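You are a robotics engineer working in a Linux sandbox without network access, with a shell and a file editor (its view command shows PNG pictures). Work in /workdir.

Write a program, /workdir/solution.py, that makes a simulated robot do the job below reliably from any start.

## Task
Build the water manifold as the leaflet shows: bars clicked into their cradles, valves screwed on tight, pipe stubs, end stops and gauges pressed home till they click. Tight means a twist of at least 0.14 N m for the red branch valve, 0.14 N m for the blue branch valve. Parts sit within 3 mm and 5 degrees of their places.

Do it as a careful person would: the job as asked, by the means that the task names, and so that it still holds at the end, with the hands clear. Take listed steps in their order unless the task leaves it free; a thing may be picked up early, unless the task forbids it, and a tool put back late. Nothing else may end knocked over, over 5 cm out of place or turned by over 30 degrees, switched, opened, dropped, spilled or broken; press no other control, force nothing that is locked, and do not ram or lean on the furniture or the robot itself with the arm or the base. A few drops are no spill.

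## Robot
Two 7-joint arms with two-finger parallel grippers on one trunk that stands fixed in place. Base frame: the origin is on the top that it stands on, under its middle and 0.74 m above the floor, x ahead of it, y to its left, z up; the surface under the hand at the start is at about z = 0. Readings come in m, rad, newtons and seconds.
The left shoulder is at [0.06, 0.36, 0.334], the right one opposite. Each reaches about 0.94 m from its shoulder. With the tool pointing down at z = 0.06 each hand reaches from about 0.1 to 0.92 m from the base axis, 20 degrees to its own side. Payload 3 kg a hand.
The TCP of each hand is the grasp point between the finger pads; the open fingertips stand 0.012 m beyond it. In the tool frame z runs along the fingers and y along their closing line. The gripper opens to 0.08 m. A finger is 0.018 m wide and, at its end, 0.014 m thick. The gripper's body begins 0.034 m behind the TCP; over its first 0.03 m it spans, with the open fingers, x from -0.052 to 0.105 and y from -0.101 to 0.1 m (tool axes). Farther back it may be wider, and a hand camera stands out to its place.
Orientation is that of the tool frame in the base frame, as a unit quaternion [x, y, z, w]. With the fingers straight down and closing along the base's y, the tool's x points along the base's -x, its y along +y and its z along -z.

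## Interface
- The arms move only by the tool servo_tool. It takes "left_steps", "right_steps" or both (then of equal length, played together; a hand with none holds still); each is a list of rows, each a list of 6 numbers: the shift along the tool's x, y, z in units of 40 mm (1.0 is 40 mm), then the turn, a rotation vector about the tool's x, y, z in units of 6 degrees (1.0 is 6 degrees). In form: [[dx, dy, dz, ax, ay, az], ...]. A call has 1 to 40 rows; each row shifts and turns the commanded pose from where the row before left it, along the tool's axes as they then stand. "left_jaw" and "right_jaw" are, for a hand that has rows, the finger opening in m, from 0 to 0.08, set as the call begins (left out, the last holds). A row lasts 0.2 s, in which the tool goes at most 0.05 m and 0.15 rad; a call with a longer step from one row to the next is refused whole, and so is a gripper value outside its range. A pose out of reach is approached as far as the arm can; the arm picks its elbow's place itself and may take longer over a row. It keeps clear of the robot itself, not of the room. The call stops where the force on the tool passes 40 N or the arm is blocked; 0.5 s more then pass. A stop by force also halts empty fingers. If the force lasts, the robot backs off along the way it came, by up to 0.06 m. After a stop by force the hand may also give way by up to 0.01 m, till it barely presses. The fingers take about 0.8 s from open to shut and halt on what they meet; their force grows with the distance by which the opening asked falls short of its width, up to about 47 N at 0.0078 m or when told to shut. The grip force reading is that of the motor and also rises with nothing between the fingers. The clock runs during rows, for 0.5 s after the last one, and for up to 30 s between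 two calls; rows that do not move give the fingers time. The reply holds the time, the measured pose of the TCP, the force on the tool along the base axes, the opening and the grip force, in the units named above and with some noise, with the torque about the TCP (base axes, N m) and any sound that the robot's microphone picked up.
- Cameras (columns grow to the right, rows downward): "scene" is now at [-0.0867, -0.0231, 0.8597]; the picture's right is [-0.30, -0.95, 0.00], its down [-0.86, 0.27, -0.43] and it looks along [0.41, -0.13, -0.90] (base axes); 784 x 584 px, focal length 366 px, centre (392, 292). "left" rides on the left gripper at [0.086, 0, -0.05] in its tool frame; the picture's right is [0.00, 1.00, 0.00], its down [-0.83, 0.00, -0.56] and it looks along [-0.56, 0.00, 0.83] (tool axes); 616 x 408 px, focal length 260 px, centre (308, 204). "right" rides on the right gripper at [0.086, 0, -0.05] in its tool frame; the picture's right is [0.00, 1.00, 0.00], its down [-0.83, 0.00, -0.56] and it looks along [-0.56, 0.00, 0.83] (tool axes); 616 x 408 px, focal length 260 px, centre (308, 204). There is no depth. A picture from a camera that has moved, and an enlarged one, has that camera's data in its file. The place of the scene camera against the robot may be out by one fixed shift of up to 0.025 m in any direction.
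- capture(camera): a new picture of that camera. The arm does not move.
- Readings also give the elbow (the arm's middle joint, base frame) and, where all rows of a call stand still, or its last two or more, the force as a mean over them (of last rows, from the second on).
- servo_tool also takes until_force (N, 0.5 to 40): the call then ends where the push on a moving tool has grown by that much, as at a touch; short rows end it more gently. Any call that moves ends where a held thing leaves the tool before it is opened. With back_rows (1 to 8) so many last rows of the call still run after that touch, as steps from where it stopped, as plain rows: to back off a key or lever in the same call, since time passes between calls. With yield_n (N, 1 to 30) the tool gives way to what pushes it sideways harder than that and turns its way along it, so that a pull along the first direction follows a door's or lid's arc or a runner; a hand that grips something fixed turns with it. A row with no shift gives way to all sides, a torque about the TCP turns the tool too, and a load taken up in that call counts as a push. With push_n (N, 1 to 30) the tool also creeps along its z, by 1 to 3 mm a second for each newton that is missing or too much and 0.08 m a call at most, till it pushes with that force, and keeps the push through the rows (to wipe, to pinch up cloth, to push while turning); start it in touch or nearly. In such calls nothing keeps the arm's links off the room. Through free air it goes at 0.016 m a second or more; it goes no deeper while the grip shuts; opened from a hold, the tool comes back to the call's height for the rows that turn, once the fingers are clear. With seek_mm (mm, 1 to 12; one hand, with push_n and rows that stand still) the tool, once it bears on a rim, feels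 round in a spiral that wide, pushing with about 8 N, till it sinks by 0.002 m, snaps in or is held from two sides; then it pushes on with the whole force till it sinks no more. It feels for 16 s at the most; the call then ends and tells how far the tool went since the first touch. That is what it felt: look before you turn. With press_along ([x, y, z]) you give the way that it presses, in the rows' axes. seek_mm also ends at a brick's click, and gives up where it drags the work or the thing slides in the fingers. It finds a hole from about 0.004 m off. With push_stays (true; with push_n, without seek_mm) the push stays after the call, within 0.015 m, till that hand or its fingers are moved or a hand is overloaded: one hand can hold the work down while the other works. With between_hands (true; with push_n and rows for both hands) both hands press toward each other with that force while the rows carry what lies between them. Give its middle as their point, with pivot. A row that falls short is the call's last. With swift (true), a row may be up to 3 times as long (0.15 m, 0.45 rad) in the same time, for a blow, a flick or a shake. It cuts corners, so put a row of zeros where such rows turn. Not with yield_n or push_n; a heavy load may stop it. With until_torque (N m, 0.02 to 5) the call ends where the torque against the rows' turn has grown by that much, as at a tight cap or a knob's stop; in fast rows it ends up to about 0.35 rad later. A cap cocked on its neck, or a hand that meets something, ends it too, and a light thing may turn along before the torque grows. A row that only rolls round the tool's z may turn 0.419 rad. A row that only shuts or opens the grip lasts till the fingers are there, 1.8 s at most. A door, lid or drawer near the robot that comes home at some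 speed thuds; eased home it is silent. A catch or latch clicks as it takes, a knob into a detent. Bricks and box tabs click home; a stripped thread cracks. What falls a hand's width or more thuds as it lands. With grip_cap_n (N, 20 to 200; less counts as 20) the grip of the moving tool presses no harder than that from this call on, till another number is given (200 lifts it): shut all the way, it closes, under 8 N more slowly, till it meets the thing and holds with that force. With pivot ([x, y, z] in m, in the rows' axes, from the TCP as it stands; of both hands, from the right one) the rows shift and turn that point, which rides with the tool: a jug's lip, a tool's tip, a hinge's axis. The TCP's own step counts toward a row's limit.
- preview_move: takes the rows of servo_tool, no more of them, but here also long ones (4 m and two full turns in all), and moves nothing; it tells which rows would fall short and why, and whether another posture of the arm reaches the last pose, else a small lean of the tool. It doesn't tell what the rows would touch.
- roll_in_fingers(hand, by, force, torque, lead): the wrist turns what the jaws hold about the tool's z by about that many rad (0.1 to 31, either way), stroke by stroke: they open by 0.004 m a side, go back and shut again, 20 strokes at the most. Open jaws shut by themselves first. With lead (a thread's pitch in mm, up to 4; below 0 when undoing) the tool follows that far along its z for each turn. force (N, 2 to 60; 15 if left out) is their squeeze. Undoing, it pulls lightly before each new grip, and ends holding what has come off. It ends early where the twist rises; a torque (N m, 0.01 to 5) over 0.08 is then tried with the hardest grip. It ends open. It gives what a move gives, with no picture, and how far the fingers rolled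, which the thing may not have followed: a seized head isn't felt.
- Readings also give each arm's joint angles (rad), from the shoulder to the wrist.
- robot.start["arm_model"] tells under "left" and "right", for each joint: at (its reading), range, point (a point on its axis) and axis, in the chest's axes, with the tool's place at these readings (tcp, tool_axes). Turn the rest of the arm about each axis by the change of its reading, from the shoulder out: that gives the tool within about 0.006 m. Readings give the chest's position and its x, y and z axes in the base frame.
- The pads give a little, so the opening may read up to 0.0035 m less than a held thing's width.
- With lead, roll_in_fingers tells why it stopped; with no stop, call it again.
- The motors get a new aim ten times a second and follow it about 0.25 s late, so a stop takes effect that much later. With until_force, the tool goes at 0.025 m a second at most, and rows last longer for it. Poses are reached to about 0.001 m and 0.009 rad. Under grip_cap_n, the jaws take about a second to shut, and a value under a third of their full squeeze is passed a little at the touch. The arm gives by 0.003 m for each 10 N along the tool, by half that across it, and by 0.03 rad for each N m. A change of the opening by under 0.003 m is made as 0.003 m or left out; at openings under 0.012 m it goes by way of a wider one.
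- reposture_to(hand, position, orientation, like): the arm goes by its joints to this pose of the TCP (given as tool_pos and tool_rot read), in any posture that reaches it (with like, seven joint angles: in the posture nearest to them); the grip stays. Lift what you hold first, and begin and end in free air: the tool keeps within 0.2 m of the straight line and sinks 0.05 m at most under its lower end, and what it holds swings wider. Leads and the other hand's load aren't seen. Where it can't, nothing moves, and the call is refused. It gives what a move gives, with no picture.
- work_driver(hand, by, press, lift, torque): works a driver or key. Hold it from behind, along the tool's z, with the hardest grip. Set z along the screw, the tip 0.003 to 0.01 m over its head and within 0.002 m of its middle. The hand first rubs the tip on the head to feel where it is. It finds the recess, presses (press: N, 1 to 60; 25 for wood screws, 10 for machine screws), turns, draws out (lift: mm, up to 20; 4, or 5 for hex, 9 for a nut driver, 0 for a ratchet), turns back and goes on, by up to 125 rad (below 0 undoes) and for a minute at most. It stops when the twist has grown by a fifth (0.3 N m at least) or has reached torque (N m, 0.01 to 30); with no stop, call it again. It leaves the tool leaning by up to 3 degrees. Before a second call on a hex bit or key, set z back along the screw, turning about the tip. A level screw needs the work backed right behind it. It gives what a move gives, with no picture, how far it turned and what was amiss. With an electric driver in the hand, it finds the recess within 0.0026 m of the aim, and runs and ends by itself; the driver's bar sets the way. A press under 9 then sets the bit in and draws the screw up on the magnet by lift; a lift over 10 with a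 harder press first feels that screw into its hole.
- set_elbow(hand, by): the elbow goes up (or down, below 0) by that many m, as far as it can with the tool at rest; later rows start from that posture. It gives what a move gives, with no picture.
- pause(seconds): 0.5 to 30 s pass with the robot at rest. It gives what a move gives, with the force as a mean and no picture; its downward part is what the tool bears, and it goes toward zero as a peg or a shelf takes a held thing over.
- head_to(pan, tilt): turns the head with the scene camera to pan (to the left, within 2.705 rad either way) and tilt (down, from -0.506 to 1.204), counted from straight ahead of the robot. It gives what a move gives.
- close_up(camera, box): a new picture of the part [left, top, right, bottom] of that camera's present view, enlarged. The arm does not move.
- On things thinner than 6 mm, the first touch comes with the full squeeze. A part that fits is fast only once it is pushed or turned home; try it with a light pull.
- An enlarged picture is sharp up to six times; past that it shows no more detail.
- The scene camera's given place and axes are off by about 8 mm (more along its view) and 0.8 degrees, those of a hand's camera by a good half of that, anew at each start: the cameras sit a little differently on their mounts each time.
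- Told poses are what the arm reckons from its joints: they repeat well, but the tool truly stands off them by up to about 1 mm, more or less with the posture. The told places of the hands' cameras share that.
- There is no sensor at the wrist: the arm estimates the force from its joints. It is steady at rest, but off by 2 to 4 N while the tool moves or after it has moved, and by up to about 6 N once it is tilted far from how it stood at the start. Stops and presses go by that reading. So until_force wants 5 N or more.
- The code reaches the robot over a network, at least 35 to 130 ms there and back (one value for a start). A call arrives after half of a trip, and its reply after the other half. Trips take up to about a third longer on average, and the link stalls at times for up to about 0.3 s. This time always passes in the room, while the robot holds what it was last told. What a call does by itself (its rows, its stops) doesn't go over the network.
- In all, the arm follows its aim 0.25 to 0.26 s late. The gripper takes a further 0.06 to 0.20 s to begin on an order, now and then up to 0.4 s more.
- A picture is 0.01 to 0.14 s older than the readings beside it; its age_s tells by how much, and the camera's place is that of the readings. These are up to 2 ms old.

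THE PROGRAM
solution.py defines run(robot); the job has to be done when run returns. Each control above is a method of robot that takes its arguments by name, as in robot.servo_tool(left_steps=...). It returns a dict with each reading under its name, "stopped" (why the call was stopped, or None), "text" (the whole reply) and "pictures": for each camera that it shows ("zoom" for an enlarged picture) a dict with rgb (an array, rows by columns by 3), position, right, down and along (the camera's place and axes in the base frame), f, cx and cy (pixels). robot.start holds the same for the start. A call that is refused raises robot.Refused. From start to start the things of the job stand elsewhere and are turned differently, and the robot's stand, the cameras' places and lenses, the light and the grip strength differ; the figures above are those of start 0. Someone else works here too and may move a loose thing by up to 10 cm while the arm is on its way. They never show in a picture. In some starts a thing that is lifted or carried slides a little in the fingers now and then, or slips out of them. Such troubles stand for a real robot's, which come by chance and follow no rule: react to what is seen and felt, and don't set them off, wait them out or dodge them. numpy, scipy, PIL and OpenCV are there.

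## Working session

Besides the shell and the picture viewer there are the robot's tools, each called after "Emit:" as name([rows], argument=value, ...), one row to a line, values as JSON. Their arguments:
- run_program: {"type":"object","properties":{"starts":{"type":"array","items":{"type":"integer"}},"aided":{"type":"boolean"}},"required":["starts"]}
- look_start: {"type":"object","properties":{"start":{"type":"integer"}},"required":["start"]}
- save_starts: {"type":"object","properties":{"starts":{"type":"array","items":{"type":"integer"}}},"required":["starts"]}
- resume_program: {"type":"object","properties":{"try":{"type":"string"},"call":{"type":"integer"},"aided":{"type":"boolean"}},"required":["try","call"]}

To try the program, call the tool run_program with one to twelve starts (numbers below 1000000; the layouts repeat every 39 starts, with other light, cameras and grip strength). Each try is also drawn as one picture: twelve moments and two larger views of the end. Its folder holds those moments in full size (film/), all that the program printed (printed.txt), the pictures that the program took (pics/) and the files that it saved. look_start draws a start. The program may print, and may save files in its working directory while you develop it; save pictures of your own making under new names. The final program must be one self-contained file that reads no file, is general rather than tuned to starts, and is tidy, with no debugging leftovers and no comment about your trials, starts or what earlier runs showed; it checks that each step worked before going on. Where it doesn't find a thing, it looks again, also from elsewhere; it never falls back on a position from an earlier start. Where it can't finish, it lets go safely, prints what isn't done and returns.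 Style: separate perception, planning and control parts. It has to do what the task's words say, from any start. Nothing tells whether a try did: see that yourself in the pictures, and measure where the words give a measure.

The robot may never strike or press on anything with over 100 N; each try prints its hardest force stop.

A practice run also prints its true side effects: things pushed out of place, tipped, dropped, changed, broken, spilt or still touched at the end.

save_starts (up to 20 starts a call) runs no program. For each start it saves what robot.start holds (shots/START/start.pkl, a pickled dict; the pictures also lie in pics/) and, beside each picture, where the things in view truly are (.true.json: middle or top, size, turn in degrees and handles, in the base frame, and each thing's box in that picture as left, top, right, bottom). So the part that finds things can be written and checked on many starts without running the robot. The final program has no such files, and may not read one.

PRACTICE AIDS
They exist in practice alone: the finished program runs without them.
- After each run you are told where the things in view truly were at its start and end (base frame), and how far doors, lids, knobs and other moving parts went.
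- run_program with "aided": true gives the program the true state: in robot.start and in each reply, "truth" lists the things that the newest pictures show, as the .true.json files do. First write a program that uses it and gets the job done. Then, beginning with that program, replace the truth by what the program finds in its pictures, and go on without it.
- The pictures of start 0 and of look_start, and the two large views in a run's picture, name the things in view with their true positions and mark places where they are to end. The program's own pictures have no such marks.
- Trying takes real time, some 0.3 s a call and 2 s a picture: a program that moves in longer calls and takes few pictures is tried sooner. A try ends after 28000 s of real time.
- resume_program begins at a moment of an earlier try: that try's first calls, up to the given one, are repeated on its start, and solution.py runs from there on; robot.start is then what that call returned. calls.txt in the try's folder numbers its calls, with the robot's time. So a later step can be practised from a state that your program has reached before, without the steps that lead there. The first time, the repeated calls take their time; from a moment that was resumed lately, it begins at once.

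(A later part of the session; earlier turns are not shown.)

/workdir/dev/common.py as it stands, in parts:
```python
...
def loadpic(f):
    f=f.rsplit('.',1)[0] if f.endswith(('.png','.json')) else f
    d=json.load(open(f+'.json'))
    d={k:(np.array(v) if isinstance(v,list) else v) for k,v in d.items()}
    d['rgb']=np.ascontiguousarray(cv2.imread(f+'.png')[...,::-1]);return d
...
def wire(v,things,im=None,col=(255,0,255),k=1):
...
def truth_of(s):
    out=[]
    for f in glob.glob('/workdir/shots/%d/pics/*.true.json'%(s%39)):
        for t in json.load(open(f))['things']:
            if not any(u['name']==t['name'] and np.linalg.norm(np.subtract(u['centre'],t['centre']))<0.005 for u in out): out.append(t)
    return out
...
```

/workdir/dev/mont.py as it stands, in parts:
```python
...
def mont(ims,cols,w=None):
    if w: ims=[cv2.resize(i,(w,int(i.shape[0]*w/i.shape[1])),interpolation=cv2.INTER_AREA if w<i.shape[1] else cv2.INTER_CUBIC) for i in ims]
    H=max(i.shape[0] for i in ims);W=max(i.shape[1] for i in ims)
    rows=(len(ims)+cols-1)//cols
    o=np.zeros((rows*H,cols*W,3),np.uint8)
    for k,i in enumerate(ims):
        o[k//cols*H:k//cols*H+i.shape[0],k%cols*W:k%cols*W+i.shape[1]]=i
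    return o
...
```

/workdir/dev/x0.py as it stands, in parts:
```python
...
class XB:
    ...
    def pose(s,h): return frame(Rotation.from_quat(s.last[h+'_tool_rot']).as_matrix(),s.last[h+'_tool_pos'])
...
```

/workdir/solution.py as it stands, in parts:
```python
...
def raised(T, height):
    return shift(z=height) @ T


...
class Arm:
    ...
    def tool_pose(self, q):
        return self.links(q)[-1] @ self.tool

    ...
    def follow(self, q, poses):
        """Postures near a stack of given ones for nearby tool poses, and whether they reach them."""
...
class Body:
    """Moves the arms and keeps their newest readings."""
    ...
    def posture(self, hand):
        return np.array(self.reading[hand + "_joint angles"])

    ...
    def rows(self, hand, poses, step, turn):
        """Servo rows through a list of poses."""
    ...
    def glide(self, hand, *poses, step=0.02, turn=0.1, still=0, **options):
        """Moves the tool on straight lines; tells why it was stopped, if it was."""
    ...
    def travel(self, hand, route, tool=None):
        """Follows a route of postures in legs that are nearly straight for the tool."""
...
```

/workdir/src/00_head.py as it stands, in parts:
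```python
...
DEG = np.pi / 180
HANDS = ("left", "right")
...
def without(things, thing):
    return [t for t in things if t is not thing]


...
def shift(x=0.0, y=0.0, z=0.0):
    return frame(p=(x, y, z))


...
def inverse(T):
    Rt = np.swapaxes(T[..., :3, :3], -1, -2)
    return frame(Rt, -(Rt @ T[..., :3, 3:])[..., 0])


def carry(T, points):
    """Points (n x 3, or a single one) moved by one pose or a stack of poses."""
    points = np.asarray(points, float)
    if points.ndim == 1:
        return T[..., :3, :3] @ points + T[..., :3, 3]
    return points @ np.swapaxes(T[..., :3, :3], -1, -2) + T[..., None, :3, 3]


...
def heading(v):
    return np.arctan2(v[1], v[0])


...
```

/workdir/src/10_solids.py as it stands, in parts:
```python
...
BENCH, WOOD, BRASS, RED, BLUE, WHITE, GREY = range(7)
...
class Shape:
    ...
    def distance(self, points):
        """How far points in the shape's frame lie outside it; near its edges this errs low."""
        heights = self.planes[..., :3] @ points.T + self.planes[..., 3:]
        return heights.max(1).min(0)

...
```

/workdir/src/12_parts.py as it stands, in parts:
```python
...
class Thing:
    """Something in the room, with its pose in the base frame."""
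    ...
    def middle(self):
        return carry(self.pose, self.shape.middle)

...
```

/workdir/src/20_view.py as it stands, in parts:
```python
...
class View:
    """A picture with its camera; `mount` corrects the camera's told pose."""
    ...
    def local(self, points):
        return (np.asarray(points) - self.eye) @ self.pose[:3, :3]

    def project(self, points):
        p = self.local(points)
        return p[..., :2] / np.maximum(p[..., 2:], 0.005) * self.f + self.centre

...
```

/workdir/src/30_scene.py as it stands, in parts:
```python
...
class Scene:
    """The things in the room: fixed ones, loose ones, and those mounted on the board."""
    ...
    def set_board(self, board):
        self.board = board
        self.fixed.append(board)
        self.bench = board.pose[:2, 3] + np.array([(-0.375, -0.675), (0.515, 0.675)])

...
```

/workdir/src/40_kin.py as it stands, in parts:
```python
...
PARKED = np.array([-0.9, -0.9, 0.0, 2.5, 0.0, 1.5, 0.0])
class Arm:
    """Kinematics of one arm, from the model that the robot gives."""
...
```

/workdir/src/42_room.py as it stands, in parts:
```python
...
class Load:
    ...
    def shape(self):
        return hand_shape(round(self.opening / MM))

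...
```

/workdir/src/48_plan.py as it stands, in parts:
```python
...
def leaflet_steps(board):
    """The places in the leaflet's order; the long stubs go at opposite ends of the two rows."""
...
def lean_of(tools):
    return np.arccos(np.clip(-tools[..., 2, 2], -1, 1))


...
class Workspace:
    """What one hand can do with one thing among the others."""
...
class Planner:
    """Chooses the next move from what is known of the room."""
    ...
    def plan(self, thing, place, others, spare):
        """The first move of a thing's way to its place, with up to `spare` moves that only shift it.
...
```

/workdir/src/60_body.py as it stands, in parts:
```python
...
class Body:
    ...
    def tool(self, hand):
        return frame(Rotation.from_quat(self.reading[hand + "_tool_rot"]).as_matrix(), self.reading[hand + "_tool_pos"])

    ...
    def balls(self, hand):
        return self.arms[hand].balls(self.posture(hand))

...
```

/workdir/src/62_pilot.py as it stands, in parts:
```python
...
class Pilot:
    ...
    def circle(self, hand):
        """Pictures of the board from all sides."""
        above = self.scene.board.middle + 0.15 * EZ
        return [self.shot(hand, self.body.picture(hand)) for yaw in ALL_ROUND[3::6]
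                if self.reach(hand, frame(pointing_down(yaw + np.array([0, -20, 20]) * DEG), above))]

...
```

```bash
cd /workdir && cat runs/026_start14/log.txt | cut -c1-200 | grep -v "aim part" | head -120; sed -n 168,176p runs/026_start12/calls.txt | cut -c1-420; sed -n 214,216p runs/026_start12/calls.txt | cut -c1-420
```

```text
  87.1 #94 survey 23 missing {} board [314.6, -149.8, 0.1] [([3.4, -1.9, 5.5], [-0.3, -0.8, 0.1]), ([-2.1, -3.6, -9.7], [0.0, -0.0, 0.0])]
  87.1 #94 PLAN blue bar 4s right carry blue bar [182.8, -507.1, 14.0] w 20.0 lean [44.0, 46.0] to [381.9, -718.6, 44.8] cost 7.6
 123.8 #100   approach ([-0.0, -0.5, -0.0], [-0.0, -0.0, 0.0])
 135.4 #107   took w 0.0198 50.0
 140.1 #110 REFUSED reposture_to it found no way there; nothing moved
 149.1 #118   hold 0.17 [0.6, -0.2, 2.0] [0.3, -8.2, -0.3]
 151.3 #120     servo stopped in row 3 (right hand): touch heard None pos [381.5, -718.8, 47.0] F [0.6, 0.1, -3.5] w 0.0192
 162.2 #128   update new [('blue bar', [382.0, -726.5, 20.0], np.float64(1.0)), ('end stop', [508.3, -763.0, 12.4], np.float64(0.0))] gone [('blue bar', [381.8, -724.6, 20.0])]
 162.2 #128 PLAN blue bar 1s right mount blue bar [382.0, -726.5, 20.0] w 28.0 lean [0.0, 0.1] to [361.9, -149.7, 38.1] cost 2.5
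 175.5 #135   approach ([-0.2, 0.6, 0.0], [0.0, 0.0, 0.5])
 186.9 #142   took w 0.028 50.1
 194.4 #149   hold 0.81 [-1.5, 0.8, -0.1] [-0.0, -0.9, 0.0]
 197.2 #153   hold 0.80 [0.6, 0.6, 0.0] [0.0, -0.0, -0.0]
 203.5 #159     servo stopped in row 2 (right hand): touch heard None pos [362.6, -149.9, 43.1] F [-1.6, 0.7, -5.2] w 0.028
 206.0 #161     servo stopped in row 1 (right hand): touch heard None pos [362.4, -150.2, 41.0] F [-2.5, 1.1, -3.7] w 0.028
 209.9 #164     servo None heard snap pos [362.0, -150.0, 39.0] F [-2.6, -1.6, 7.5] w 0.028
 211.3 #164   press True F [-2.0, -1.0, 13.0] zero [0.0, 0.0, -4.0]
 212.8 #165   release at home+ [-0.8, 0.5, 1.0] [0.1, -0.3, 0.1]
 216.9 #167 PLAN red bar 3s left mount red bar [168.1, 143.3, 20.0] w 28.0 lean [0.0, 0.1] to [267.3, -149.8, 38.1] cost 5.4
 239.1 #179   approach ([-0.9, -1.0, 0.0], [0.0, 0.0, -0.2])
 250.8 #186   took w 0.028 50.0
 253.4 #188 REFUSED reposture_to it found no way there; nothing moved
 261.9 #195   hold 0.79 [0.1, 0.3, 0.2] [-0.0, -1.8, 0.1]
 264.8 #199   hold 0.81 [0.3, 0.2, -0.0] [0.0, -0.0, -0.0]
 271.0 #205     servo stopped in row 2 (left hand): touch heard None pos [267.6, -149.4, 44.3] F [0.0, 1.2, -2.4] w 0.028
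 273.5 #207     servo stopped in row 1 (left hand): touch heard None pos [267.6, -149.9, 44.6] F [-0.3, 0.5, -4.1] w 0.028
 274.5 #208     servo  row 3 (left hand): it sank and bears again, or is held from two sides heard None pos [268.6, -153.0, 39.6] F [-1.9, 1.7, -2.6] w 0.028
 284.0 #208   SEEK left 1.3 [2.1, -3.3, 1.3]
 293.5 #216     servo None heard snap pos [268.1, -153.0, 38.3] F [-3.3, 7.3, 21.9] w 0.028
 294.8 #216   press True F [-2.0, 5.0, 22.0] zero [-1.0, -0.0, -3.0]
 299.3 #219   release at home+ [1.6, -3.2, 0.0] [0.0, -2.1, 0.2]
 302.4 #221 PLAN blue valve 3s right carry blue valve [496.6, -315.0, 14.0] w 24.5 lean [44.0, 46.0] to [526.6, -379.8, 60.6] cost 6.1
 319.1 #230   approach ([0.0, -0.0, 0.0], [0.1, -0.0, -0.1])
 330.3 #237   took w 0.0243 50.2
 337.9 #241   hold 0.54 [0.7, 0.6, -0.3] [-0.9, 0.0, -0.8]
 346.8 #248   update new [('end stop', [456.5, -347.7, 12.4], np.float64(0.0))] gone []
 346.8 #248 PLAN blue valve 1s right mount blue valve [522.4, -382.1, 29.1] w 24.5 lean [0.0, 0.1] to [361.9, -229.6, 105.2] cost 3.1
 353.2 #252   update new [] gone [('end stop', [456.5, -347.7, 12.4])]
 353.2 #252   approach ([-0.5, 1.3, 0.0], [0.0, 0.0, -1.3])
 364.3 #259   took w 0.0245 49.8
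 368.1 #263   hold 0.76 [0.5, -0.3, 0.1] [0.0, -0.1, 2.3]
 371.0 #267   hold 0.75 [-0.6, 0.0, -0.0] [0.0, -0.1, -0.1]
 377.4 #273     servo stopped in row 1 (right hand): touch heard None pos [362.4, -229.8, 110.6] F [-0.5, -1.2, 0.9] w 0.0245
 379.7 #275     servo stopped in row 1 (right hand): touch heard None pos [362.4, -229.8, 110.6] F [-0.7, -0.8, 1.4] w 0.0245
 384.9 #278   release at home+ [0.2, -0.7, 5.3] [-0.1, -0.0, -0.2]
 400.2 #289   valve 0.76 [-0.3, -0.4, 6.1] [0.0, -0.0, -0.4]
 407.9 #294     roll_ None heard None pos [362.5, -228.8, 105.6] F [0.1, 0.4, 1.4] w 0.0362 rolled 19.548 7 M [-0.18, -0.18, 0.19]
 474.6 #295     roll_ the twist at the wrist rose to the torque asked for heard None pos [362.4, -230.6, 104.9] F [-0.7, -0.3, -0.1] w 0.0377 rolled 1.047 3 M [-0.07, -0.05, -0.03]
 507.6 #299   valve 0.71 [-0.1, -0.6, 2.0] [0.0, -0.0, -49.8]
 507.6 #299 PLAN blue valve 3s right carry blue valve [277.9, -611.4, 14.0] w 24.5 lean [44.0, 46.0] to [266.6, -719.8, 60.6] cost 5.0
 524.9 #307   approach ([0.4, 0.4, 0.4], [-0.0, 0.0, 0.0])
 535.9 #314   took w 0.0243 50.0
 535.9 #315 REFUSED reposture_to it found no way there; nothing moved
 543.1 #320   hold 0.53 [1.2, 0.7, -0.9] [-0.6, 0.0, -0.5]
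 552.1 #327   update new [('end stop', [206.4, -669.5, 12.4], np.float64(0.0))] gone []
 552.1 #327 PLAN blue valve 1s right mount blue valve [262.0, -720.7, 29.1] w 24.5 lean [0.0, 0.1] to [361.9, -149.6, 105.1] cost 2.7
 559.1 #331   update new [] gone [('end stop', [206.4, -669.5, 12.4])]
 559.1 #331   approach ([-0.2, 0.9, 0.0], [0.0, 0.0, -0.5])
 570.2 #338   took w 0.0227 49.7
 577.9 #344   hold 0.72 [-1.7, -1.2, -0.0] [0.0, -0.0, -8.1]
 580.9 #348   hold 0.78 [-0.0, 0.2, 0.1] [0.0, -0.0, -0.3]
 587.3 #354     servo stopped in row 1 (right hand): touch heard None pos [361.4, -149.3, 110.3] F [-1.3, -1.7, 0.8] w 0.0227
 589.6 #356     servo stopped in row 1 (right hand): touch heard None pos [361.4, -149.3, 110.3] F [-0.6, -2.6, 2.7] w 0.0227
 593.5 #358   release at home+ [0.7, -0.5, 5.2] [0.1, -0.0, 0.2]
 598.7 #364   valve 0.70 [-0.4, 0.5, 4.9] [0.0, -0.0, 0.4]
 605.8 #369     roll_ None heard None pos [361.9, -149.4, 107.0] F [1.9, 0.2, -0.1] w 0.0387 rolled 16.755 6 M [-0.25, 0.16, 0.12]
 671.6 #370     roll_ None heard None pos [361.9, -149.4, 105.9] F [-0.1, 0.1, 0.8] w 0.0357 rolled 3.595 3 M [-0.07, -0.24, 0.04]
 698.6 #371     roll_ the twist at the wrist rose to the torque asked for heard None pos [362.1, -149.2, 105.6] F [1.6, 2.2, 0.6] w 0.0357 rolled 0.192 2 M [-0.3, 0.22, 0.17]
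 715.6 #376   valve 0.75 [0.5, 0.6, 0.9] [0.0, 0.0, -1.5]
 715.6 #376 PLAN blue short stub 2s left mount blue short stub [354.8, -369.9, 40.0] w 16.0 lean [0.0, 0.1] to [361.9, -149.5, 146.1] cost 2.8
 732.8 #385   approach ([0.3, 1.1, 0.0], [0.0, 0.0, 0.1])
 744.5 #392   took w 0.0155 49.9
 749.1 #397   hold 0.99 [1.4, -0.3, 0.0] [0.0, -0.0, 0.0]
 752.1 #401   hold 0.82 [0.8, 0.0, -0.1] [-0.2, -0.2, -0.0]
 758.4 #407     servo stopped in row 1 (left hand): touch heard None pos [362.9, -151.9, 165.0] F [-0.8, 0.5, 3.4] w 0.0155
 760.5 #409     servo  row 3 (left hand): it sank and bears again, or is held from two sides heard None pos [362.4, -151.3, 147.9] F [0.6, 0.4, 1.5] w 0.0155
 763.6 #409   SEEK left 1.9 [-0.4, 0.1, 1.9]
 773.0 #417     servo None heard snap pos [362.8, -151.1, 146.4] F [-1.9, 4.0, 24.0] w 0.0155
 774.4 #417   press True F [-1.0, 3.0, 23.0] zero [-1.0, 0.0, 1.0]
 778.9 #420   release at home+ [-0.4, 1.0, 0.5] [-0.1, -0.7, -0.2]
 781.4 #422 PLAN blue long stub 1s right mount blue long stub [375.0, -488.2, 55.0] w 16.0 lean [0.0, 0.1] to [361.9, -229.5, 176.2] cost 3.1
 793.4 #430   update new [('end stop', [293.0, -465.0, 12.4], np.float64(0.0))] gone [('blue valve', [289.5, -476.1, 14.0])]
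 793.4 #430   approach ([-0.7, 0.8, 0.0], [0.0, 0.0, -0.5])
 805.5 #437   took w 0.016 50.1
 809.8 #442   hold 1.00 [1.9, -0.5, 0.1] [0.1, -0.1, -0.0]
 812.6 #446   hold 1.00 [0.0, 0.1, 0.1] [0.1, -0.1, 0.0]
 818.9 #452     servo stopped in row 1 (right hand): touch heard None pos [364.3, -229.1, 195.6] F [2.6, 0.2, 0.9] w 0.016
 821.0 #454     servo stopped in row 1 (right hand): touch heard None pos [363.4, -228.5, 195.1] F [2.1, 0.0, 2.0] w 0.016
 822.0 #455     servo row 3 (right hand): it sank and bears again, or is held from two sides heard None pos [364.4, -228.5, 178.0] F [0.9, -0.3, 2.4] w 0.016
 825.0 #455   SEEK left 1.6 [0.7, 0.9, 1.6]
 829.1 #459     servo None heard snap pos [364.6, -229.1, 176.9] F [-1.7, -1.3, 17.2] w 0.0158
 830.5 #459   press True F [-2.0, -3.0, 18.0] zero [0.0, 1.0, -0.0]
 833.4 #461   release at home+ [0.4, -0.3, 0.3] [0.3, 0.1, -0.1]
 835.9 #463 PLAN end stop 2s right mount end stop [444.2, -270.9, 12.5] w 24.8 lean [0.0, 0.1] to [361.9, -149.5, 154.6] cost 3.3
 845.3 #469   approach ([1.2, -0.9, 0.0], [0.0, 0.0, 0.0])
 856.0 #476   took w 0.0235 50.4
 863.2 #482   hold 1.00 [0.3, 0.2, 0.0] [-0.0, 0.0, -0.0]
 866.0 #486   hold 1.00 [-0.3, 0.1, 0.0] [0.0, 0.0, -0.0]
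 872.1 #492     servo stopped in row 2 (right hand): touch heard None pos [362.0, -150.0, 156.2] F [-0.2, 0.6, 0.2] w 0.0235
 874.9 #494     servo stopped in row 1 (right hand): touch heard None pos [361.8, -149.9, 156.1] F [-0.8, -0.1, 0.6] w 0.0235
 883.0 #500     servo None heard snap pos [361.8, -150.5, 155.1] F [-4.8, -2.8, 24.3] w 0.0235
 884.5 #500   press True F [-4.0, -2.0, 25.0] zero [-1.0, -1.0, -1.0]
 889.0 #503   release at home+ [-0.3, -0.6, 0.4] [0.2, -0.1, -0.1]
 891.5 #505 PLAN gauge 2s left mount gauge [208.0, -19.2, 20.0] w 42.0 lean [0.0, 0.1] to [361.9, -229.5, 199.7] cost 2.5
 904.6 #513   approach ([-1.2, 0.1, 0.0], [0.0, 0.0, 0.0])
 915.8 #520   took w 0.0418 50.1
 921.3 #526   hold 0.88 [0.3, 0.6, -0.1] [0.0, 0.1, 0.0]
 924.1 #530   hold 0.90 [-0.2, 0.1, -0.1] [0.0, 0.1, -0.0]
 930.3 #536     servo stopped in row 2 (left hand): touch heard None pos [362.3, -230.1, 201.1] F [0.2, 0.4, 1.0] w 0.0418
 940.6 #544     servo None heard snap pos [362.8, -229.8, 199.6] F [-2.2, 2.4, 20.2] w 0.0418
 942.0 #544   press True F [-2.0, 2.0, 20.0] zero [-0.0, 0.0, 0.0]
 947.6 #548   release at home+ [0.7, 0.5, 0.2] [0.1, -0.2, -0.5]
 957.9 #554 END [] real 1008 cpu 83
168 235.7 s reposture_to
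169 237.0 s reposture_to
170 238.0 s reposture_to
171 239.4 s servo_tool
172 240.6 s servo_tool
173 242.5 s reposture_to
174 244.5 s reposture_to
175 245.6 s pause
176 245.6 s close_up
214 300.0 s reposture_to
215 302.5 s reposture_to
216 304.2 s reposture_to
```

View /workdir/runs/026_start12/film.png

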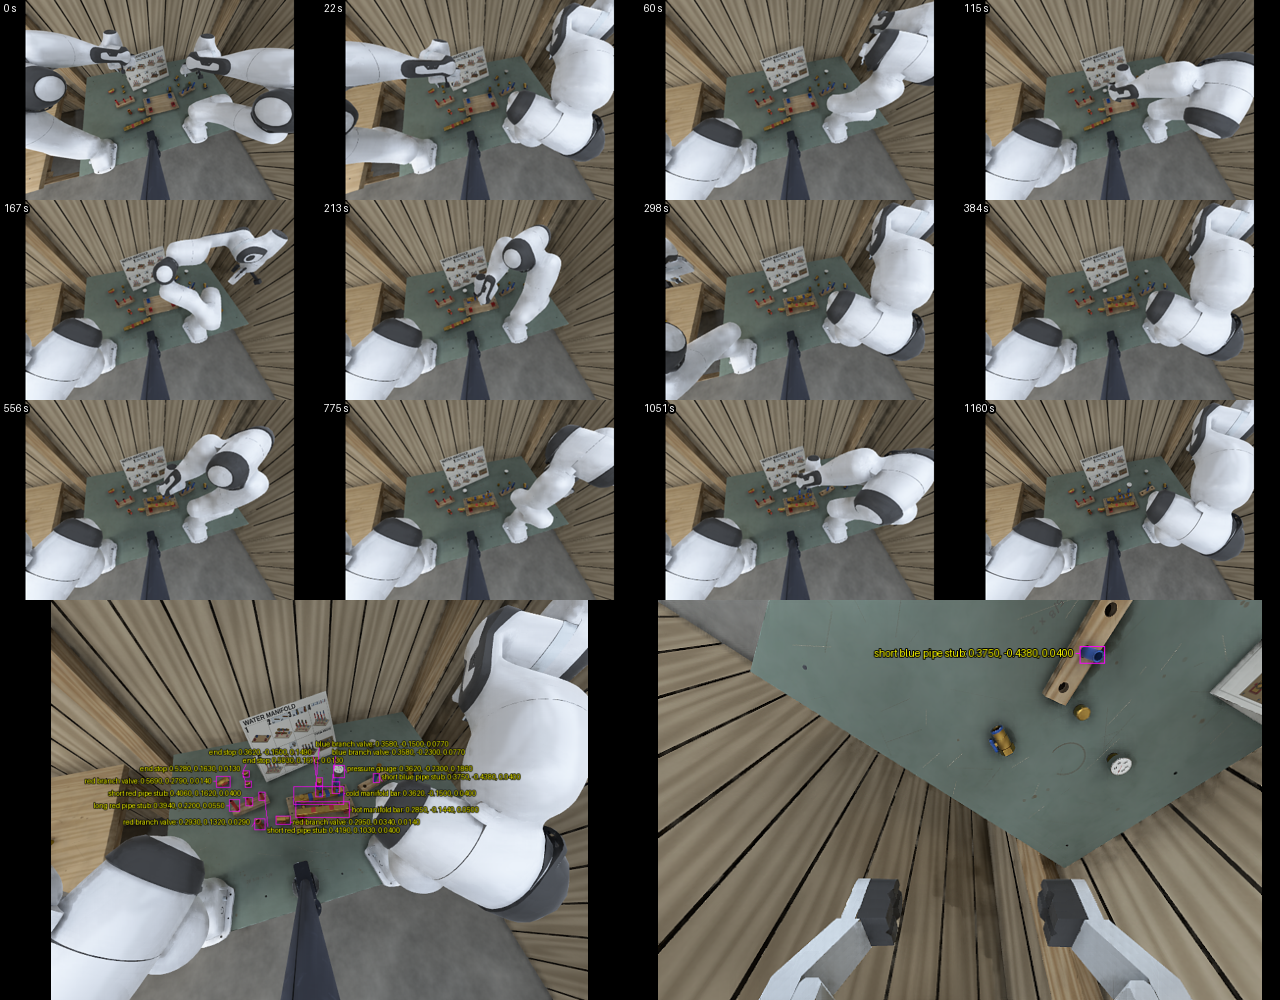

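```bash
cd /workdir && cat dev/mont.py | head -20; ls runs/026_start14/*.jpg | xargs -n1 basename | tr '\n' ' '; python3 dev/mont.py v/a.png 3 520 runs/026_start14/o0128_upd.jpg runs/026_start14/o0248_upd.jpg runs/026_start14/o0430_upd.jpg runs/026_start12/o0541_upd.jpg runs/026_start14/o0118_hold.jpg runs/026_start14/o0195_hold.jpg
```

```text
import cv2,numpy as np,sys
def mont(ims,cols,w=None):
    if w: ims=[cv2.resize(i,(w,int(i.shape[0]*w/i.shape[1])),interpolation=cv2.INTER_AREA if w<i.shape[1] else cv2.INTER_CUBIC) for i in ims]
    H=max(i.shape[0] for i in ims);W=max(i.shape[1] for i in ims)
    rows=(len(ims)+cols-1)//cols
    o=np.zeros((rows*H,cols*W,3),np.uint8)
    for k,i in enumerate(ims):
        o[k//cols*H:k//cols*H+i.shape[0],k%cols*W:k%cols*W+i.shape[1]]=i
    return o
def lab(im,t):
    im=im.copy();cv2.putText(im,str(t),(4,18),0,0.6,(0,0,0),4);cv2.putText(im,str(t),(4,18),0,0.6,(0,255,255),1);return im
if __name__=='__main__':
    out,cols,w=sys.argv[1],int(sys.argv[2]),int(sys.argv[3])
    cv2.imwrite(out,mont([lab(cv2.imread(f),f.split('/')[-1][:-4]) for f in sys.argv[4:]],cols,w or None))
o0118_hold.jpg o0128_upd.jpg o0149_hold.jpg o0153_hold.jpg o0195_hold.jpg o0199_hold.jpg o0241_hold.jpg o0248_upd.jpg o0252_upd.jpg o0263_hold.jpg o0267_hold.jpg o0320_hold.jpg o0327_upd.jpg o0331_upd.jpg o0344_hold.jpg o0348_hold.jpg o0397_hold.jpg o0401_hold.jpg o0430_upd.jpg o0442_hold.jpg o0446_hold.jpg o0482_hold.jpg o0486_hold.jpg o0526_hold.jpg o0530_hold.jpg 
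```

View /workdir/v/a.png

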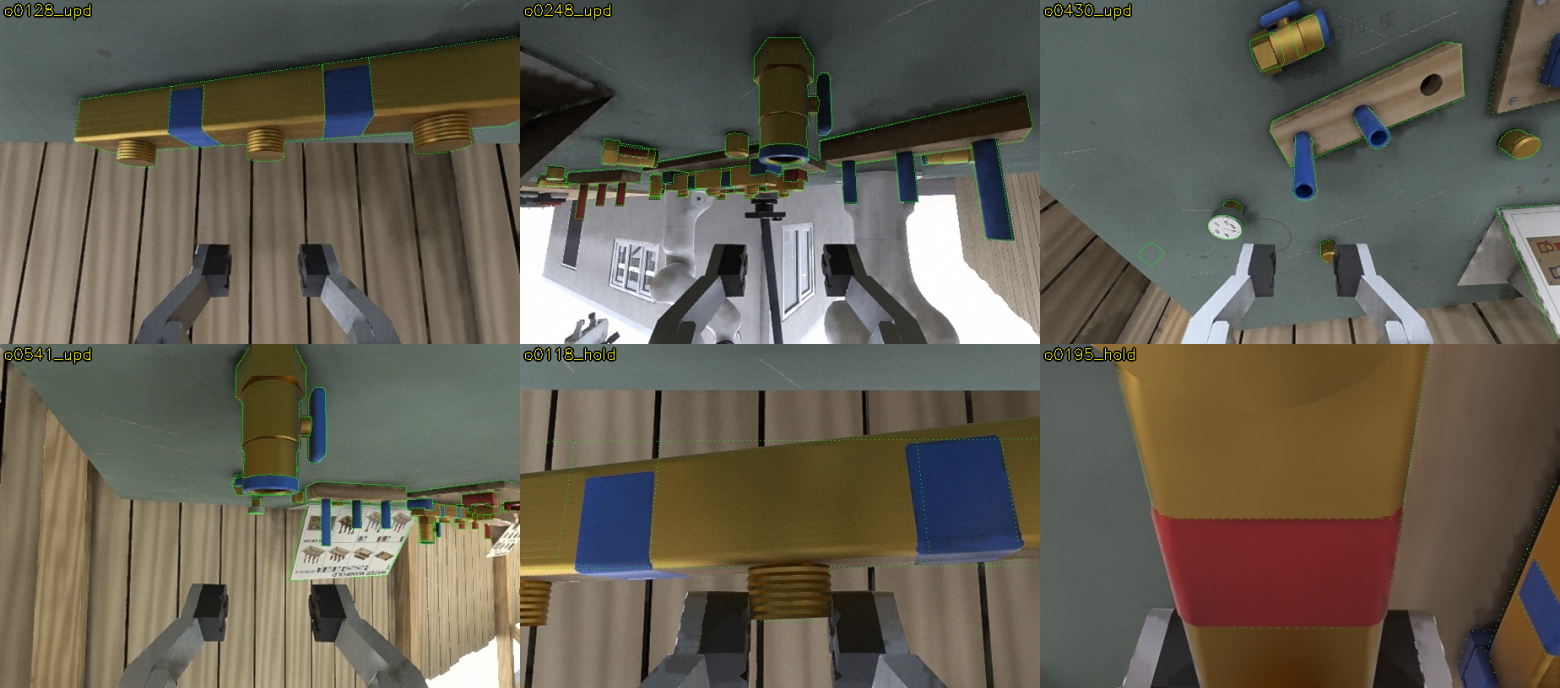

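```bash
cd /workdir && cat dev/t_plan.py | head -40; cat > dev/t_dbg.py <<'E'
from common import *
np.set_printoptions(precision=3,suppress=True,linewidth=200)
start=pickle.load(open('shots/12/start.pkl','rb'))
arms={h:Arm(start,h) for h in HANDS}
def load(f):
    sc=Scene([a.foot for a in arms.values()]);sc.unseen=[]
    for k,c,p in pickle.load(open(f,'rb')):
        t=Thing(k,c,p)
        if k=='board': sc.set_board(t)
        elif k=='leaflet': sc.fixed.append(t)
        elif k not in('mast','arm foot'): sc.loose.append(t)
    return sc
sc=load('runs/026_start12/scene.pkl')
print([ (t['name'],t['centre'],t.get('size'),t.get('turn')) for t in truth_of(12) if 'lea' in t['name'] or 'eas' in t['name']])
lf=[t for t in sc.fixed if t.kind=='leaflet'][0];print(lf.pose[:3,3],heading(lf.pose[:3,0])/DEG,lf.middle)
pl=Planner(arms,sc,lambda h:PARKED);places=leaflet_steps(sc.board)
bar=[t for t in sc.loose if t.kind=='bar' and t.colour==RED][0]
m=pl.plan(bar,places[1],without(sc.things,bar),0);print(m.hand,m.pick.posture,m.pick.tool[:3]);
b=arms['left'].balls(m.pick.posture);print(np.c_[b,np.hypot(np.maximum(b[:,0]-.04,0),np.maximum(abs(b[:,1])-.04,0))-b[:,3]][17:])
v=min(sc.loose,key=lambda t:np.linalg.norm(t.middle[:2]-(.554,-.395)))
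w=Workspace(pl,'left',v,without(sc.things,v))
for g,s in w.picks:
    if abs(lean_of(s.tool)/DEG-39)<1:
        b=arms['left'].balls(s.posture);print(s.posture,s.cost);print(np.c_[b,lf.shape.distance(carry(inverse(lf.pose),b[:,:3]))-b[:,3]][13:32])
E
python3 dev/t_dbg.py
```

```text
from common import *
def scene_of(s):
    start=pickle.load(open('/workdir/shots/%d/start.pkl'%s,'rb'));arms={h:Arm(start,h) for h in HANDS}
    sc=Scene([a.foot for a in arms.values()]);sc.unseen=[]
    for t in [Thing(*t) for t in pickle.load(open('/workdir/v/scene%d.pkl'%s,'rb'))]:
        if t.kind=='board': sc.set_board(t)
        elif t.kind=='leaflet': sc.fixed.append(t)
        elif t.kind not in('mast','arm foot'): sc.loose.append(t)
    return arms,sc
def dry(arms,sc,only=None):
    post={h:PARKED for h in HANDS};P=Planner(arms,sc,post.get);P.postures=post;out=[]
    places=leaflet_steps(sc.board)
    for t in list(P.hemmed_in(places)):
        m=P.plan(t,None,without(sc.things,t),1);out.append('HEM %s %s'%(t,m and round(m.cost)))
        if m: m.thing.pose=m.drop.tool@m.hold
    for place in places:
        if only and place.part.kind not in only: continue
        for k in range(5):
            t0=time.time();m=P.next_move(place);dt=time.time()-t0
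            if m is None: out.append('FAIL '+str(place.part));sc.mounted.append(place.part);break
            out.append('%s%s%s %d>%d c%.0f%s'%(m.pick.hand[0].upper(),{RED:'r',BLUE:'b'}.get(m.thing.colour,''),m.thing.kind[:2],round(lean_of(m.pick.tool)/DEG)*np.sign(m.pick.tool[2,0]),round(lean_of(m.drop.tool)/DEG)*np.sign(m.drop.tool[2,0]),m.cost,' t%.0f'%dt if dt>8 else '')+{'mount':'','carry':'~','slide':' SLIDE'}[m.way])
            P.postures[m.pick.hand]=m.drop.posture;P.postures[other(m.pick.hand)]=PARKED
            if m.way=='mount': sc.loose.remove(m.thing);sc.mounted.append(place.part);break
            m.thing.pose=m.drop.tool@m.hold
    return out
if __name__=='__main__':
  for s in map(int,sys.argv[1:]):
    t0=time.time();out=dry(*scene_of(s),only=os.environ.get('ONLY','').split(',') if 'ONLY' in os.environ else None);print(s,round(time.time()-t0),' | '.join(out),flush=True)
[]
[ 0.572 -0.131  0.   ] 14.266649098757497 [ 0.654 -0.11   0.134]
left [-0.735  0.701  1.513  2.91  -1.357  0.719  0.622] [[-0.142  0.99   0.     0.177]
 [ 0.99   0.142  0.     0.087]
 [ 0.     0.    -1.     0.018]]
[[0.286 0.296 0.464 0.06  0.295]
 [0.312 0.249 0.43  0.052 0.291]
 [0.328 0.204 0.393 0.038 0.293]
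 [0.323 0.173 0.359 0.038 0.275]
 [0.311 0.149 0.329 0.04  0.252]
 [0.289 0.128 0.295 0.054 0.21 ]
 [0.257 0.144 0.295 0.054 0.187]
 [0.218 0.165 0.295 0.054 0.163]
 [0.197 0.125 0.3   0.056 0.122]
 [0.177 0.087 0.33  0.052 0.093]
 [0.177 0.087 0.285 0.05  0.095]
 [0.177 0.087 0.248 0.048 0.097]
 [0.177 0.087 0.218 0.048 0.097]
 [0.11  0.077 0.214 0.027 0.052]
 [0.248 0.097 0.206 0.014 0.202]
 [0.108 0.077 0.158 0.05  0.027]
 [0.177 0.087 0.158 0.05  0.095]
 [0.246 0.096 0.158 0.05  0.164]
 [0.165 0.171 0.158 0.032 0.149]
 [0.212 0.091 0.098 0.032 0.147]
 [0.142 0.082 0.098 0.032 0.078]]
[ 1.066  1.194 -0.125  1.064 -0.145  0.223 -2.774] 4.760262279177832
[[ 0.209  0.071  0.372  0.056  0.391]
 [ 0.175  0.05   0.367  0.056  0.421]
 [ 0.237  0.013  0.38   0.06   0.379]
 [ 0.293 -0.028  0.375  0.06   0.339]
 [ 0.321 -0.066  0.338  0.06   0.304]
 [ 0.382 -0.074  0.32   0.052  0.255]
 [ 0.436 -0.09   0.296  0.038  0.215]
 [ 0.465 -0.114  0.27   0.038  0.182]
 [ 0.484 -0.139  0.245  0.04   0.157]
 [ 0.496 -0.171  0.214  0.054  0.124]
 [ 0.466 -0.186  0.207  0.054  0.149]
 [ 0.427 -0.206  0.196  0.054  0.181]
 [ 0.435 -0.238  0.227  0.056  0.194]
 [ 0.432 -0.258  0.275  0.052  0.229]
 [ 0.451 -0.278  0.24   0.05   0.202]
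 [ 0.467 -0.296  0.212  0.048  0.18 ]
 [ 0.48  -0.309  0.188  0.048  0.161]
 [ 0.531 -0.265  0.185  0.027  0.127]
 [ 0.432 -0.364  0.179  0.014  0.242]]
```

```bash
cd /workdir && cat > dev/x1.py <<'E'
def run(robot):
    np.set_printoptions(precision=3,suppress=True,linewidth=200)
    b=Body(robot);A=b.arms['left'];print(A.low,A.high)
    b.travel('right',[b.posture('right'),PARKED])
    q=np.array([1.066,1.194,-0.125,1.064,-0.145,0.223,-2.774]);T=A.tool_pose(q)
    q2=A.follow(q[None],raised(T,.05)[None])[0][0];q2=A.follow(q2[None],raised(T,.1)[None])[0][0]
    b.travel('left',[b.posture('left'),q2,q]);print(b.posture('left'),b.tool('left')[:3,3])
    for k in range(3):
        s=b.glide('left',raised(T,-.018*(k+1)),until_force=9);print(s,b.posture('left'),b.tool('left')[:3,3],b.reading['left_elbow'])
        if s:break
    robot.capture(camera='scene')
    b.glide('left',raised(T,.1))
    q=np.array([-0.735,0.701,1.513,2.91,-1.357,0.719,0.622]);T=A.tool_pose(q)
    q2=A.follow(q[None],raised(T,.05)[None])[0][0];q2=A.follow(q2[None],raised(T,.1)[None])[0][0]
    b.travel('left',[b.posture('left'),PARKED])
    try: b.travel('left',[PARKED,q2]);b.travel('left',[q2,q])
    except Setback as e: print(e)
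    print(b.posture('left'),b.tool('left')[:3,3])
    print(robot.preview_move(left_steps=b.rows('left',[raised(T,-.05)],.02,.1))['text'][:600])
    s=b.glide('left',raised(T,-.03),until_force=9);print(s,b.posture('left'),b.tool('left')[:3,3],b.reply['text'][:300])
    robot.capture(camera='scene')
E
cat src/*.py dev/x1.py > solution.py
```

```text
(no output)
```

Emit:
run_program(starts=[12])

```text
start 12: the program ran to its end; ended at 36 s after 22 calls; force stops 0; side effects: none; picture: runs/027_start12/film.png
truly, at the start (base frame, m): hot manifold bar middle [0.177, 0.087, 0.02], turned -82.0 degrees; red branch valve middle [0.295, 0.034, 0.014], turned 75.0 degrees; long red pipe stub middle [0.394, 0.22, 0.055], turned -78.0 degrees; pressure gauge middle [0.473, -0.036, 0.02], turned 57.0 degrees; red branch valve middle [0.293, 0.132, 0.029], turned -55.0 degrees; short red pipe stub middle [0.406, 0.162, 0.04], turned -78.0 degrees; end stop middle [0.528, 0.163, 0.013], turned -57.0 degrees; red branch valve middle [0.569, 0.279, 0.014], turned 116.0 degrees; short red pipe stub middle [0.419, 0.103, 0.04], turned -78.0 degrees; end stop middle [0.593, 0.167, 0.013], turned -124.0 degrees; blue branch valve middle [0.444, -0.278, 0.014], turned -18.0 degrees; short blue pipe stub middle [0.359, -0.381, 0.04], turned -74.0 degrees; end stop middle [0.468, -0.384, 0.013], turned -88.0 degrees; blue branch valve middle [0.553, -0.395, 0.014], turned 132.0 degrees; short blue pipe stub middle [0.375, -0.438, 0.04], turned -74.0 degrees; end stop middle [0.461, -0.502, 0.013], turned -97.0 degrees
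truly, at the end (base frame, m): hot manifold bar middle [0.177, 0.087, 0.02], turned -82.0 degrees; red branch valve middle [0.295, 0.034, 0.014], turned 75.0 degrees; long red pipe stub middle [0.394, 0.22, 0.055], turned -78.0 degrees; pressure gauge middle [0.473, -0.036, 0.02], turned 57.0 degrees; short red pipe stub middle [0.406, 0.162, 0.04], turned -78.0 degrees; end stop middle [0.528, 0.163, 0.013], turned -57.0 degrees; red branch valve middle [0.569, 0.279, 0.014], turned 116.0 degrees; short red pipe stub middle [0.419, 0.103, 0.04], turned -78.0 degrees; end stop middle [0.593, 0.167, 0.013], turned -124.0 degrees; cold manifold bar middle [0.185, -0.546, 0.014], turned 126.0 degrees; blue branch valve middle [0.444, -0.278, 0.014], turned -18.0 degrees; short blue pipe stub middle [0.359, -0.381, 0.04], turned -74.0 degrees; end stop middle [0.468, -0.384, 0.013], turned -88.0 degrees; blue branch valve middle [0.553, -0.395, 0.014], turned 132.0 degrees; short blue pipe stub middle [0.375, -0.438, 0.04], turned -74.0 degrees; end stop middle [0.461, -0.502, 0.013], turned -97.0 degrees
[-2.862 -1.728 -2.862  0.105 -2.862 -0.576 -3.648] [2.862 1.728 2.862 3.037 2.862 3.124 2.077]
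[ 1.051  1.194 -0.103  1.061 -0.18   0.225 -2.759] [ 0.536 -0.369  0.087]
None [ 1.051  1.239 -0.106  1.026 -0.185  0.215 -2.749] [ 0.534 -0.37   0.069] [0.229, 0.0821, 0.3591]
None [ 1.054  1.29  -0.115  0.977 -0.188  0.216 -2.73 ] [ 0.535 -0.37   0.051] [0.23, 0.0811, 0.3431]
None [ 1.042  1.344 -0.103  0.923 -0.192  0.215 -2.74 ] [ 0.535 -0.369  0.033] [0.2319, 0.0829, 0.3249]
the left arm can't get there: it found no way there; nothing moved
[-1.082  0.93   2.042  2.939 -0.981  1.037  0.422] [0.178 0.087 0.188]
every row is in reach
None [-1.19  -0.11   2.566  2.972  0.71   0.094 -0.759] [0.176 0.086 0.058] t: 35.9
left_tool_pos: [0.176, 0.0856, 0.058]
left_tool_rot: [0.655, 0.755, -0.002, 0.003]
left_force: [-0.7, 2.4, -3.2]
left_moment: [-0.12, -0.02, 0.2]
left_gripper_width: 0.0799
left_gripper_force: 0.0
left_joint angles: [-1.19, -0.11, 2.566, 2.972, 0.71, 0.094, -0.759]
left_elbow: [0.0629, 0.247
```

```bash
cd /workdir && awk '$2>690 && $2<712' runs/026_start12/calls.txt | tr '\n' ';'; cat > solution.py <<'E'
def run(robot):
    s=robot.start
    print({k:s[k] for k in s if k.startswith(('left_','right_j','right_tool','stop'))})
    robot.capture(camera='scene');robot.capture(camera='right');robot.capture(camera='left')
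E
```

```text
480 690.4 s roll_in_fingers;481 691.3 s servo_tool;482 692.9 s servo_tool;483 693.9 s pause;484 694.0 s capture;485 694.0 s close_up;486 700.4 s reposture_to;487 702.3 s reposture_to;488 703.3 s pause;489 703.4 s capture;490 704.6 s servo_tool;491 706.4 s servo_tool;492 707.4 s servo_tool;493 708.4 s servo_tool;494 709.8 s servo_tool;495 710.9 s servo_tool;
```

Emit:
resume_program(try="026_start12", call=491)

```text
start 12: the program ran to its end; ended at 706 s after 3 calls; force stops 0; side effects: branch valve is still touched; picture: runs/028_start12/film.png
truly, at the start (base frame, m): hot manifold bar middle [0.177, 0.087, 0.02], turned -82.0 degrees; red branch valve middle [0.295, 0.034, 0.014], turned 75.0 degrees; long red pipe stub middle [0.394, 0.22, 0.055], turned -78.0 degrees; pressure gauge middle [0.473, -0.036, 0.02], turned 57.0 degrees; red branch valve middle [0.293, 0.132, 0.029], turned -55.0 degrees; short red pipe stub middle [0.406, 0.162, 0.04], turned -78.0 degrees; end stop middle [0.528, 0.163, 0.013], turned -57.0 degrees; red branch valve middle [0.569, 0.279, 0.014], turned 116.0 degrees; short red pipe stub middle [0.419, 0.103, 0.04], turned -78.0 degrees; end stop middle [0.593, 0.167, 0.013], turned -124.0 degrees; blue branch valve middle [0.444, -0.278, 0.014], turned -18.0 degrees; short blue pipe stub middle [0.359, -0.381, 0.04], turned -74.0 degrees; end stop middle [0.468, -0.384, 0.013], turned -88.0 degrees; blue branch valve middle [0.553, -0.395, 0.014], turned 132.0 degrees; short blue pipe stub middle [0.375, -0.438, 0.04], turned -74.0 degrees; end stop middle [0.461, -0.502, 0.013], turned -97.0 degrees
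truly, at the end (base frame, m): hot manifold bar middle [0.279, -0.14, 0.049], turned -94.0 degrees; red branch valve middle [0.295, 0.034, 0.014], turned 75.0 degrees; pressure gauge middle [0.473, -0.036, 0.02], turned 57.0 degrees; red branch valve middle [0.293, 0.132, 0.029], turned -55.0 degrees; cold manifold bar middle [0.362, -0.15, 0.04], turned -90.0 degrees; blue branch valve middle [0.365, -0.228, 0.08], turned 135.0 degrees; short blue pipe stub middle [0.359, -0.381, 0.04], turned -74.0 degrees; end stop middle [0.468, -0.384, 0.013], turned -88.0 degrees; blue branch valve middle [0.553, -0.395, 0.014], turned 132.0 degrees; short blue pipe stub middle [0.375, -0.438, 0.04], turned -74.0 degrees; end stop middle [0.461, -0.502, 0.013], turned -97.0 degrees; blue branch valve middle [0.379, -0.642, 0.014], turned 160.0 degrees; long blue pipe stub middle [0.392, -0.496, 0.055], turned -74.0 degrees; pressure gauge middle [0.603, -0.522, 0.02], turned 78.0 degrees; pipe holder middle [0.375, -0.438, 0.013], turned -74.0 degrees; leaflet middle [0.664, -0.105, 0.133], turned -76.0 degrees
{'stopped': 'stopped in row 2 (left hand): the arm was blocked (forearm on something outside); the commanded pose is now the measured one', 'left_tool_pos': [0.5382, -0.3704, 0.076], 'left_tool_rot': [0.858, -0.385, 0.31, 0.141], 'left_force': [1.3, -0.2, -2.4], 'left_moment': [0.12, -0.22, -0.31], 'left_gripper_width': 0.0389, 'left_gripper_force': 0.1, 'left_joint angles': [0.867, 1.25, 0.169, 0.983, -0.688, 0.269, -2.513], 'left_elbow': [0.2598, 0.103, 0.3557], 'right_tool_pos': [0.2381, -0.5842, 0.463], 'right_tool_rot': [0.435, 0.9, -0.009, 0.019], 'right_joint angles': [-0.873, -0.901, -0.017, 2.501, -0.016, 1.499, 0.017], 'stops so far': 1, 'stopped in row 2 (left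 hand)': 'the arm was blocked (forearm on something outside); the commanded pose is now the measured one'}
```

```bash
cd /workdir && ls runs/028_start12/pics | head; python3 - <<'E'
import cv2,glob
f=sorted(glob.glob('runs/028_start12/pics/*.png'))[-3:]
ims=[cv2.imread(x) for x in f]
s=[i for i,x in zip(ims,f) if 'scene' in x][0];s=cv2.resize(s[130:400,230:560],None,fx=2.4,fy=2.4,interpolation=cv2.INTER_CUBIC)
import sys;sys.path.insert(0,'dev');from mont import mont
cv2.imwrite('v/a.png',mont([s]+[i for i,x in zip(ims,f) if 'left' in x],2))
E
```

```text
535_scene.json
535_scene.png
536_right.json
536_right.png
537_left.json
537_left.png
```

View /workdir/v/a.png

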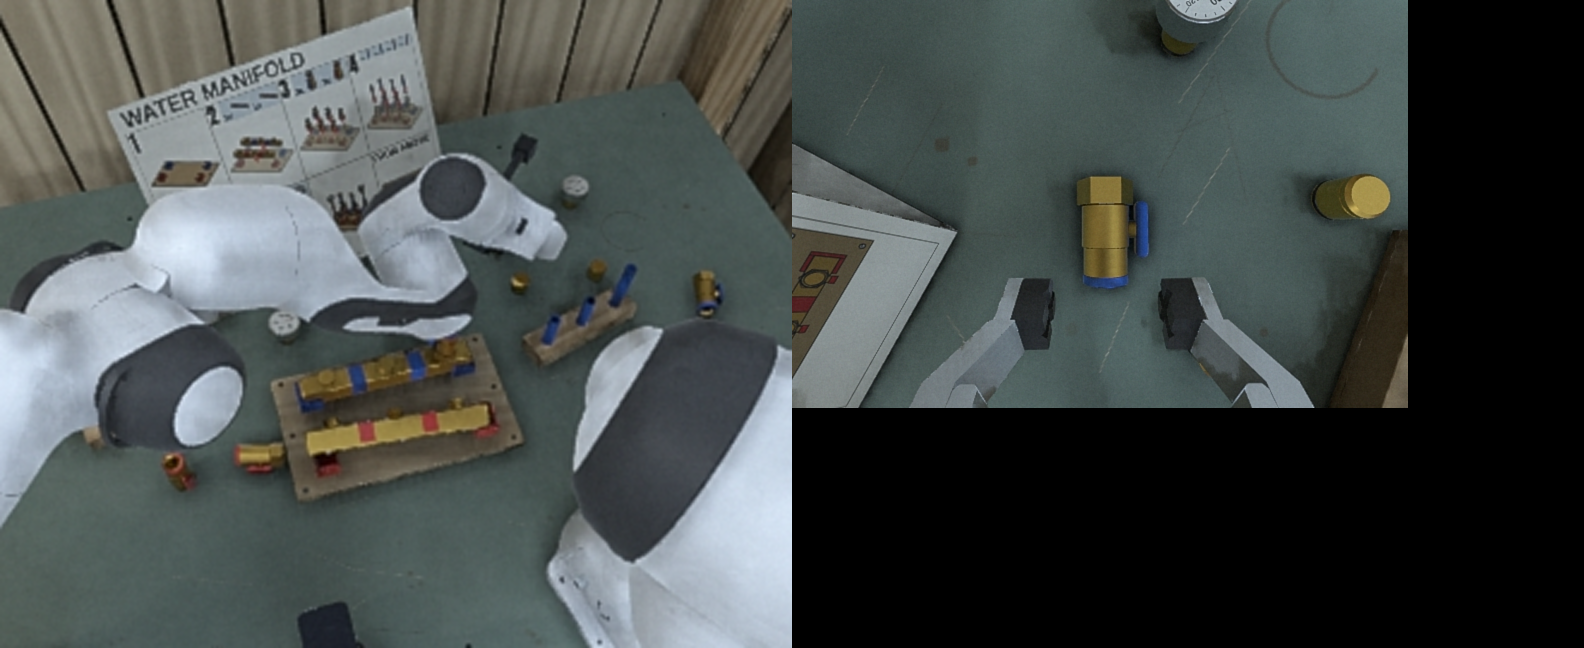

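```bash
cd /workdir && cat > dev/t_dbg.py <<'E'
from common import *
np.set_printoptions(precision=3,suppress=True,linewidth=200)
start=pickle.load(open('shots/12/start.pkl','rb'))
A=Arm(start,'left');q=np.array([0.867, 1.25, 0.169, 0.983, -0.688, 0.269, -2.513])
v=Thing('valve',BLUE,shift(.362,-.23,.048+.003))
b=A.balls(q);print(A.tool_pose(q)[:3,3]);d=KDTree(v.points).query(b[:,:3])[0]-b[:,3]
print(np.c_[np.arange(len(b)),b,d][19:28])
p=loadpic('runs/028_start12/pics/535_scene.png');w=View(p)
im=cv2.resize(p['rgb'][...,::-1],None,fx=3,fy=3,interpolation=cv2.INTER_CUBIC)
for x in b[13:]:
    cv2.circle(im,((w.project(x[:3])+.5)*3).astype(int).tolist(),int(3*x[3]*w.f/w.local(x[:3])[2]),(0,255,0),1)
wire(w,[v],im,k=3)
cv2.imwrite('v/a.png',im[450:1050,750:1550])
E
python3 dev/t_dbg.py
```

```text
[ 0.538 -0.37   0.075]
[[19.     0.473 -0.09   0.297  0.038  0.213]
 [20.     0.5   -0.119  0.274  0.038  0.195]
 [21.     0.516 -0.147  0.25   0.04   0.175]
 [22.     0.525 -0.18   0.219  0.054  0.139]
 [23.     0.494 -0.187  0.206  0.054  0.105]
 [24.     0.453 -0.196  0.189  0.054  0.062]
 [25.     0.45  -0.232  0.216  0.056  0.075]
 [26.     0.436 -0.254  0.262  0.052  0.114]
 [27.     0.455 -0.276  0.227  0.05   0.099]]
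```

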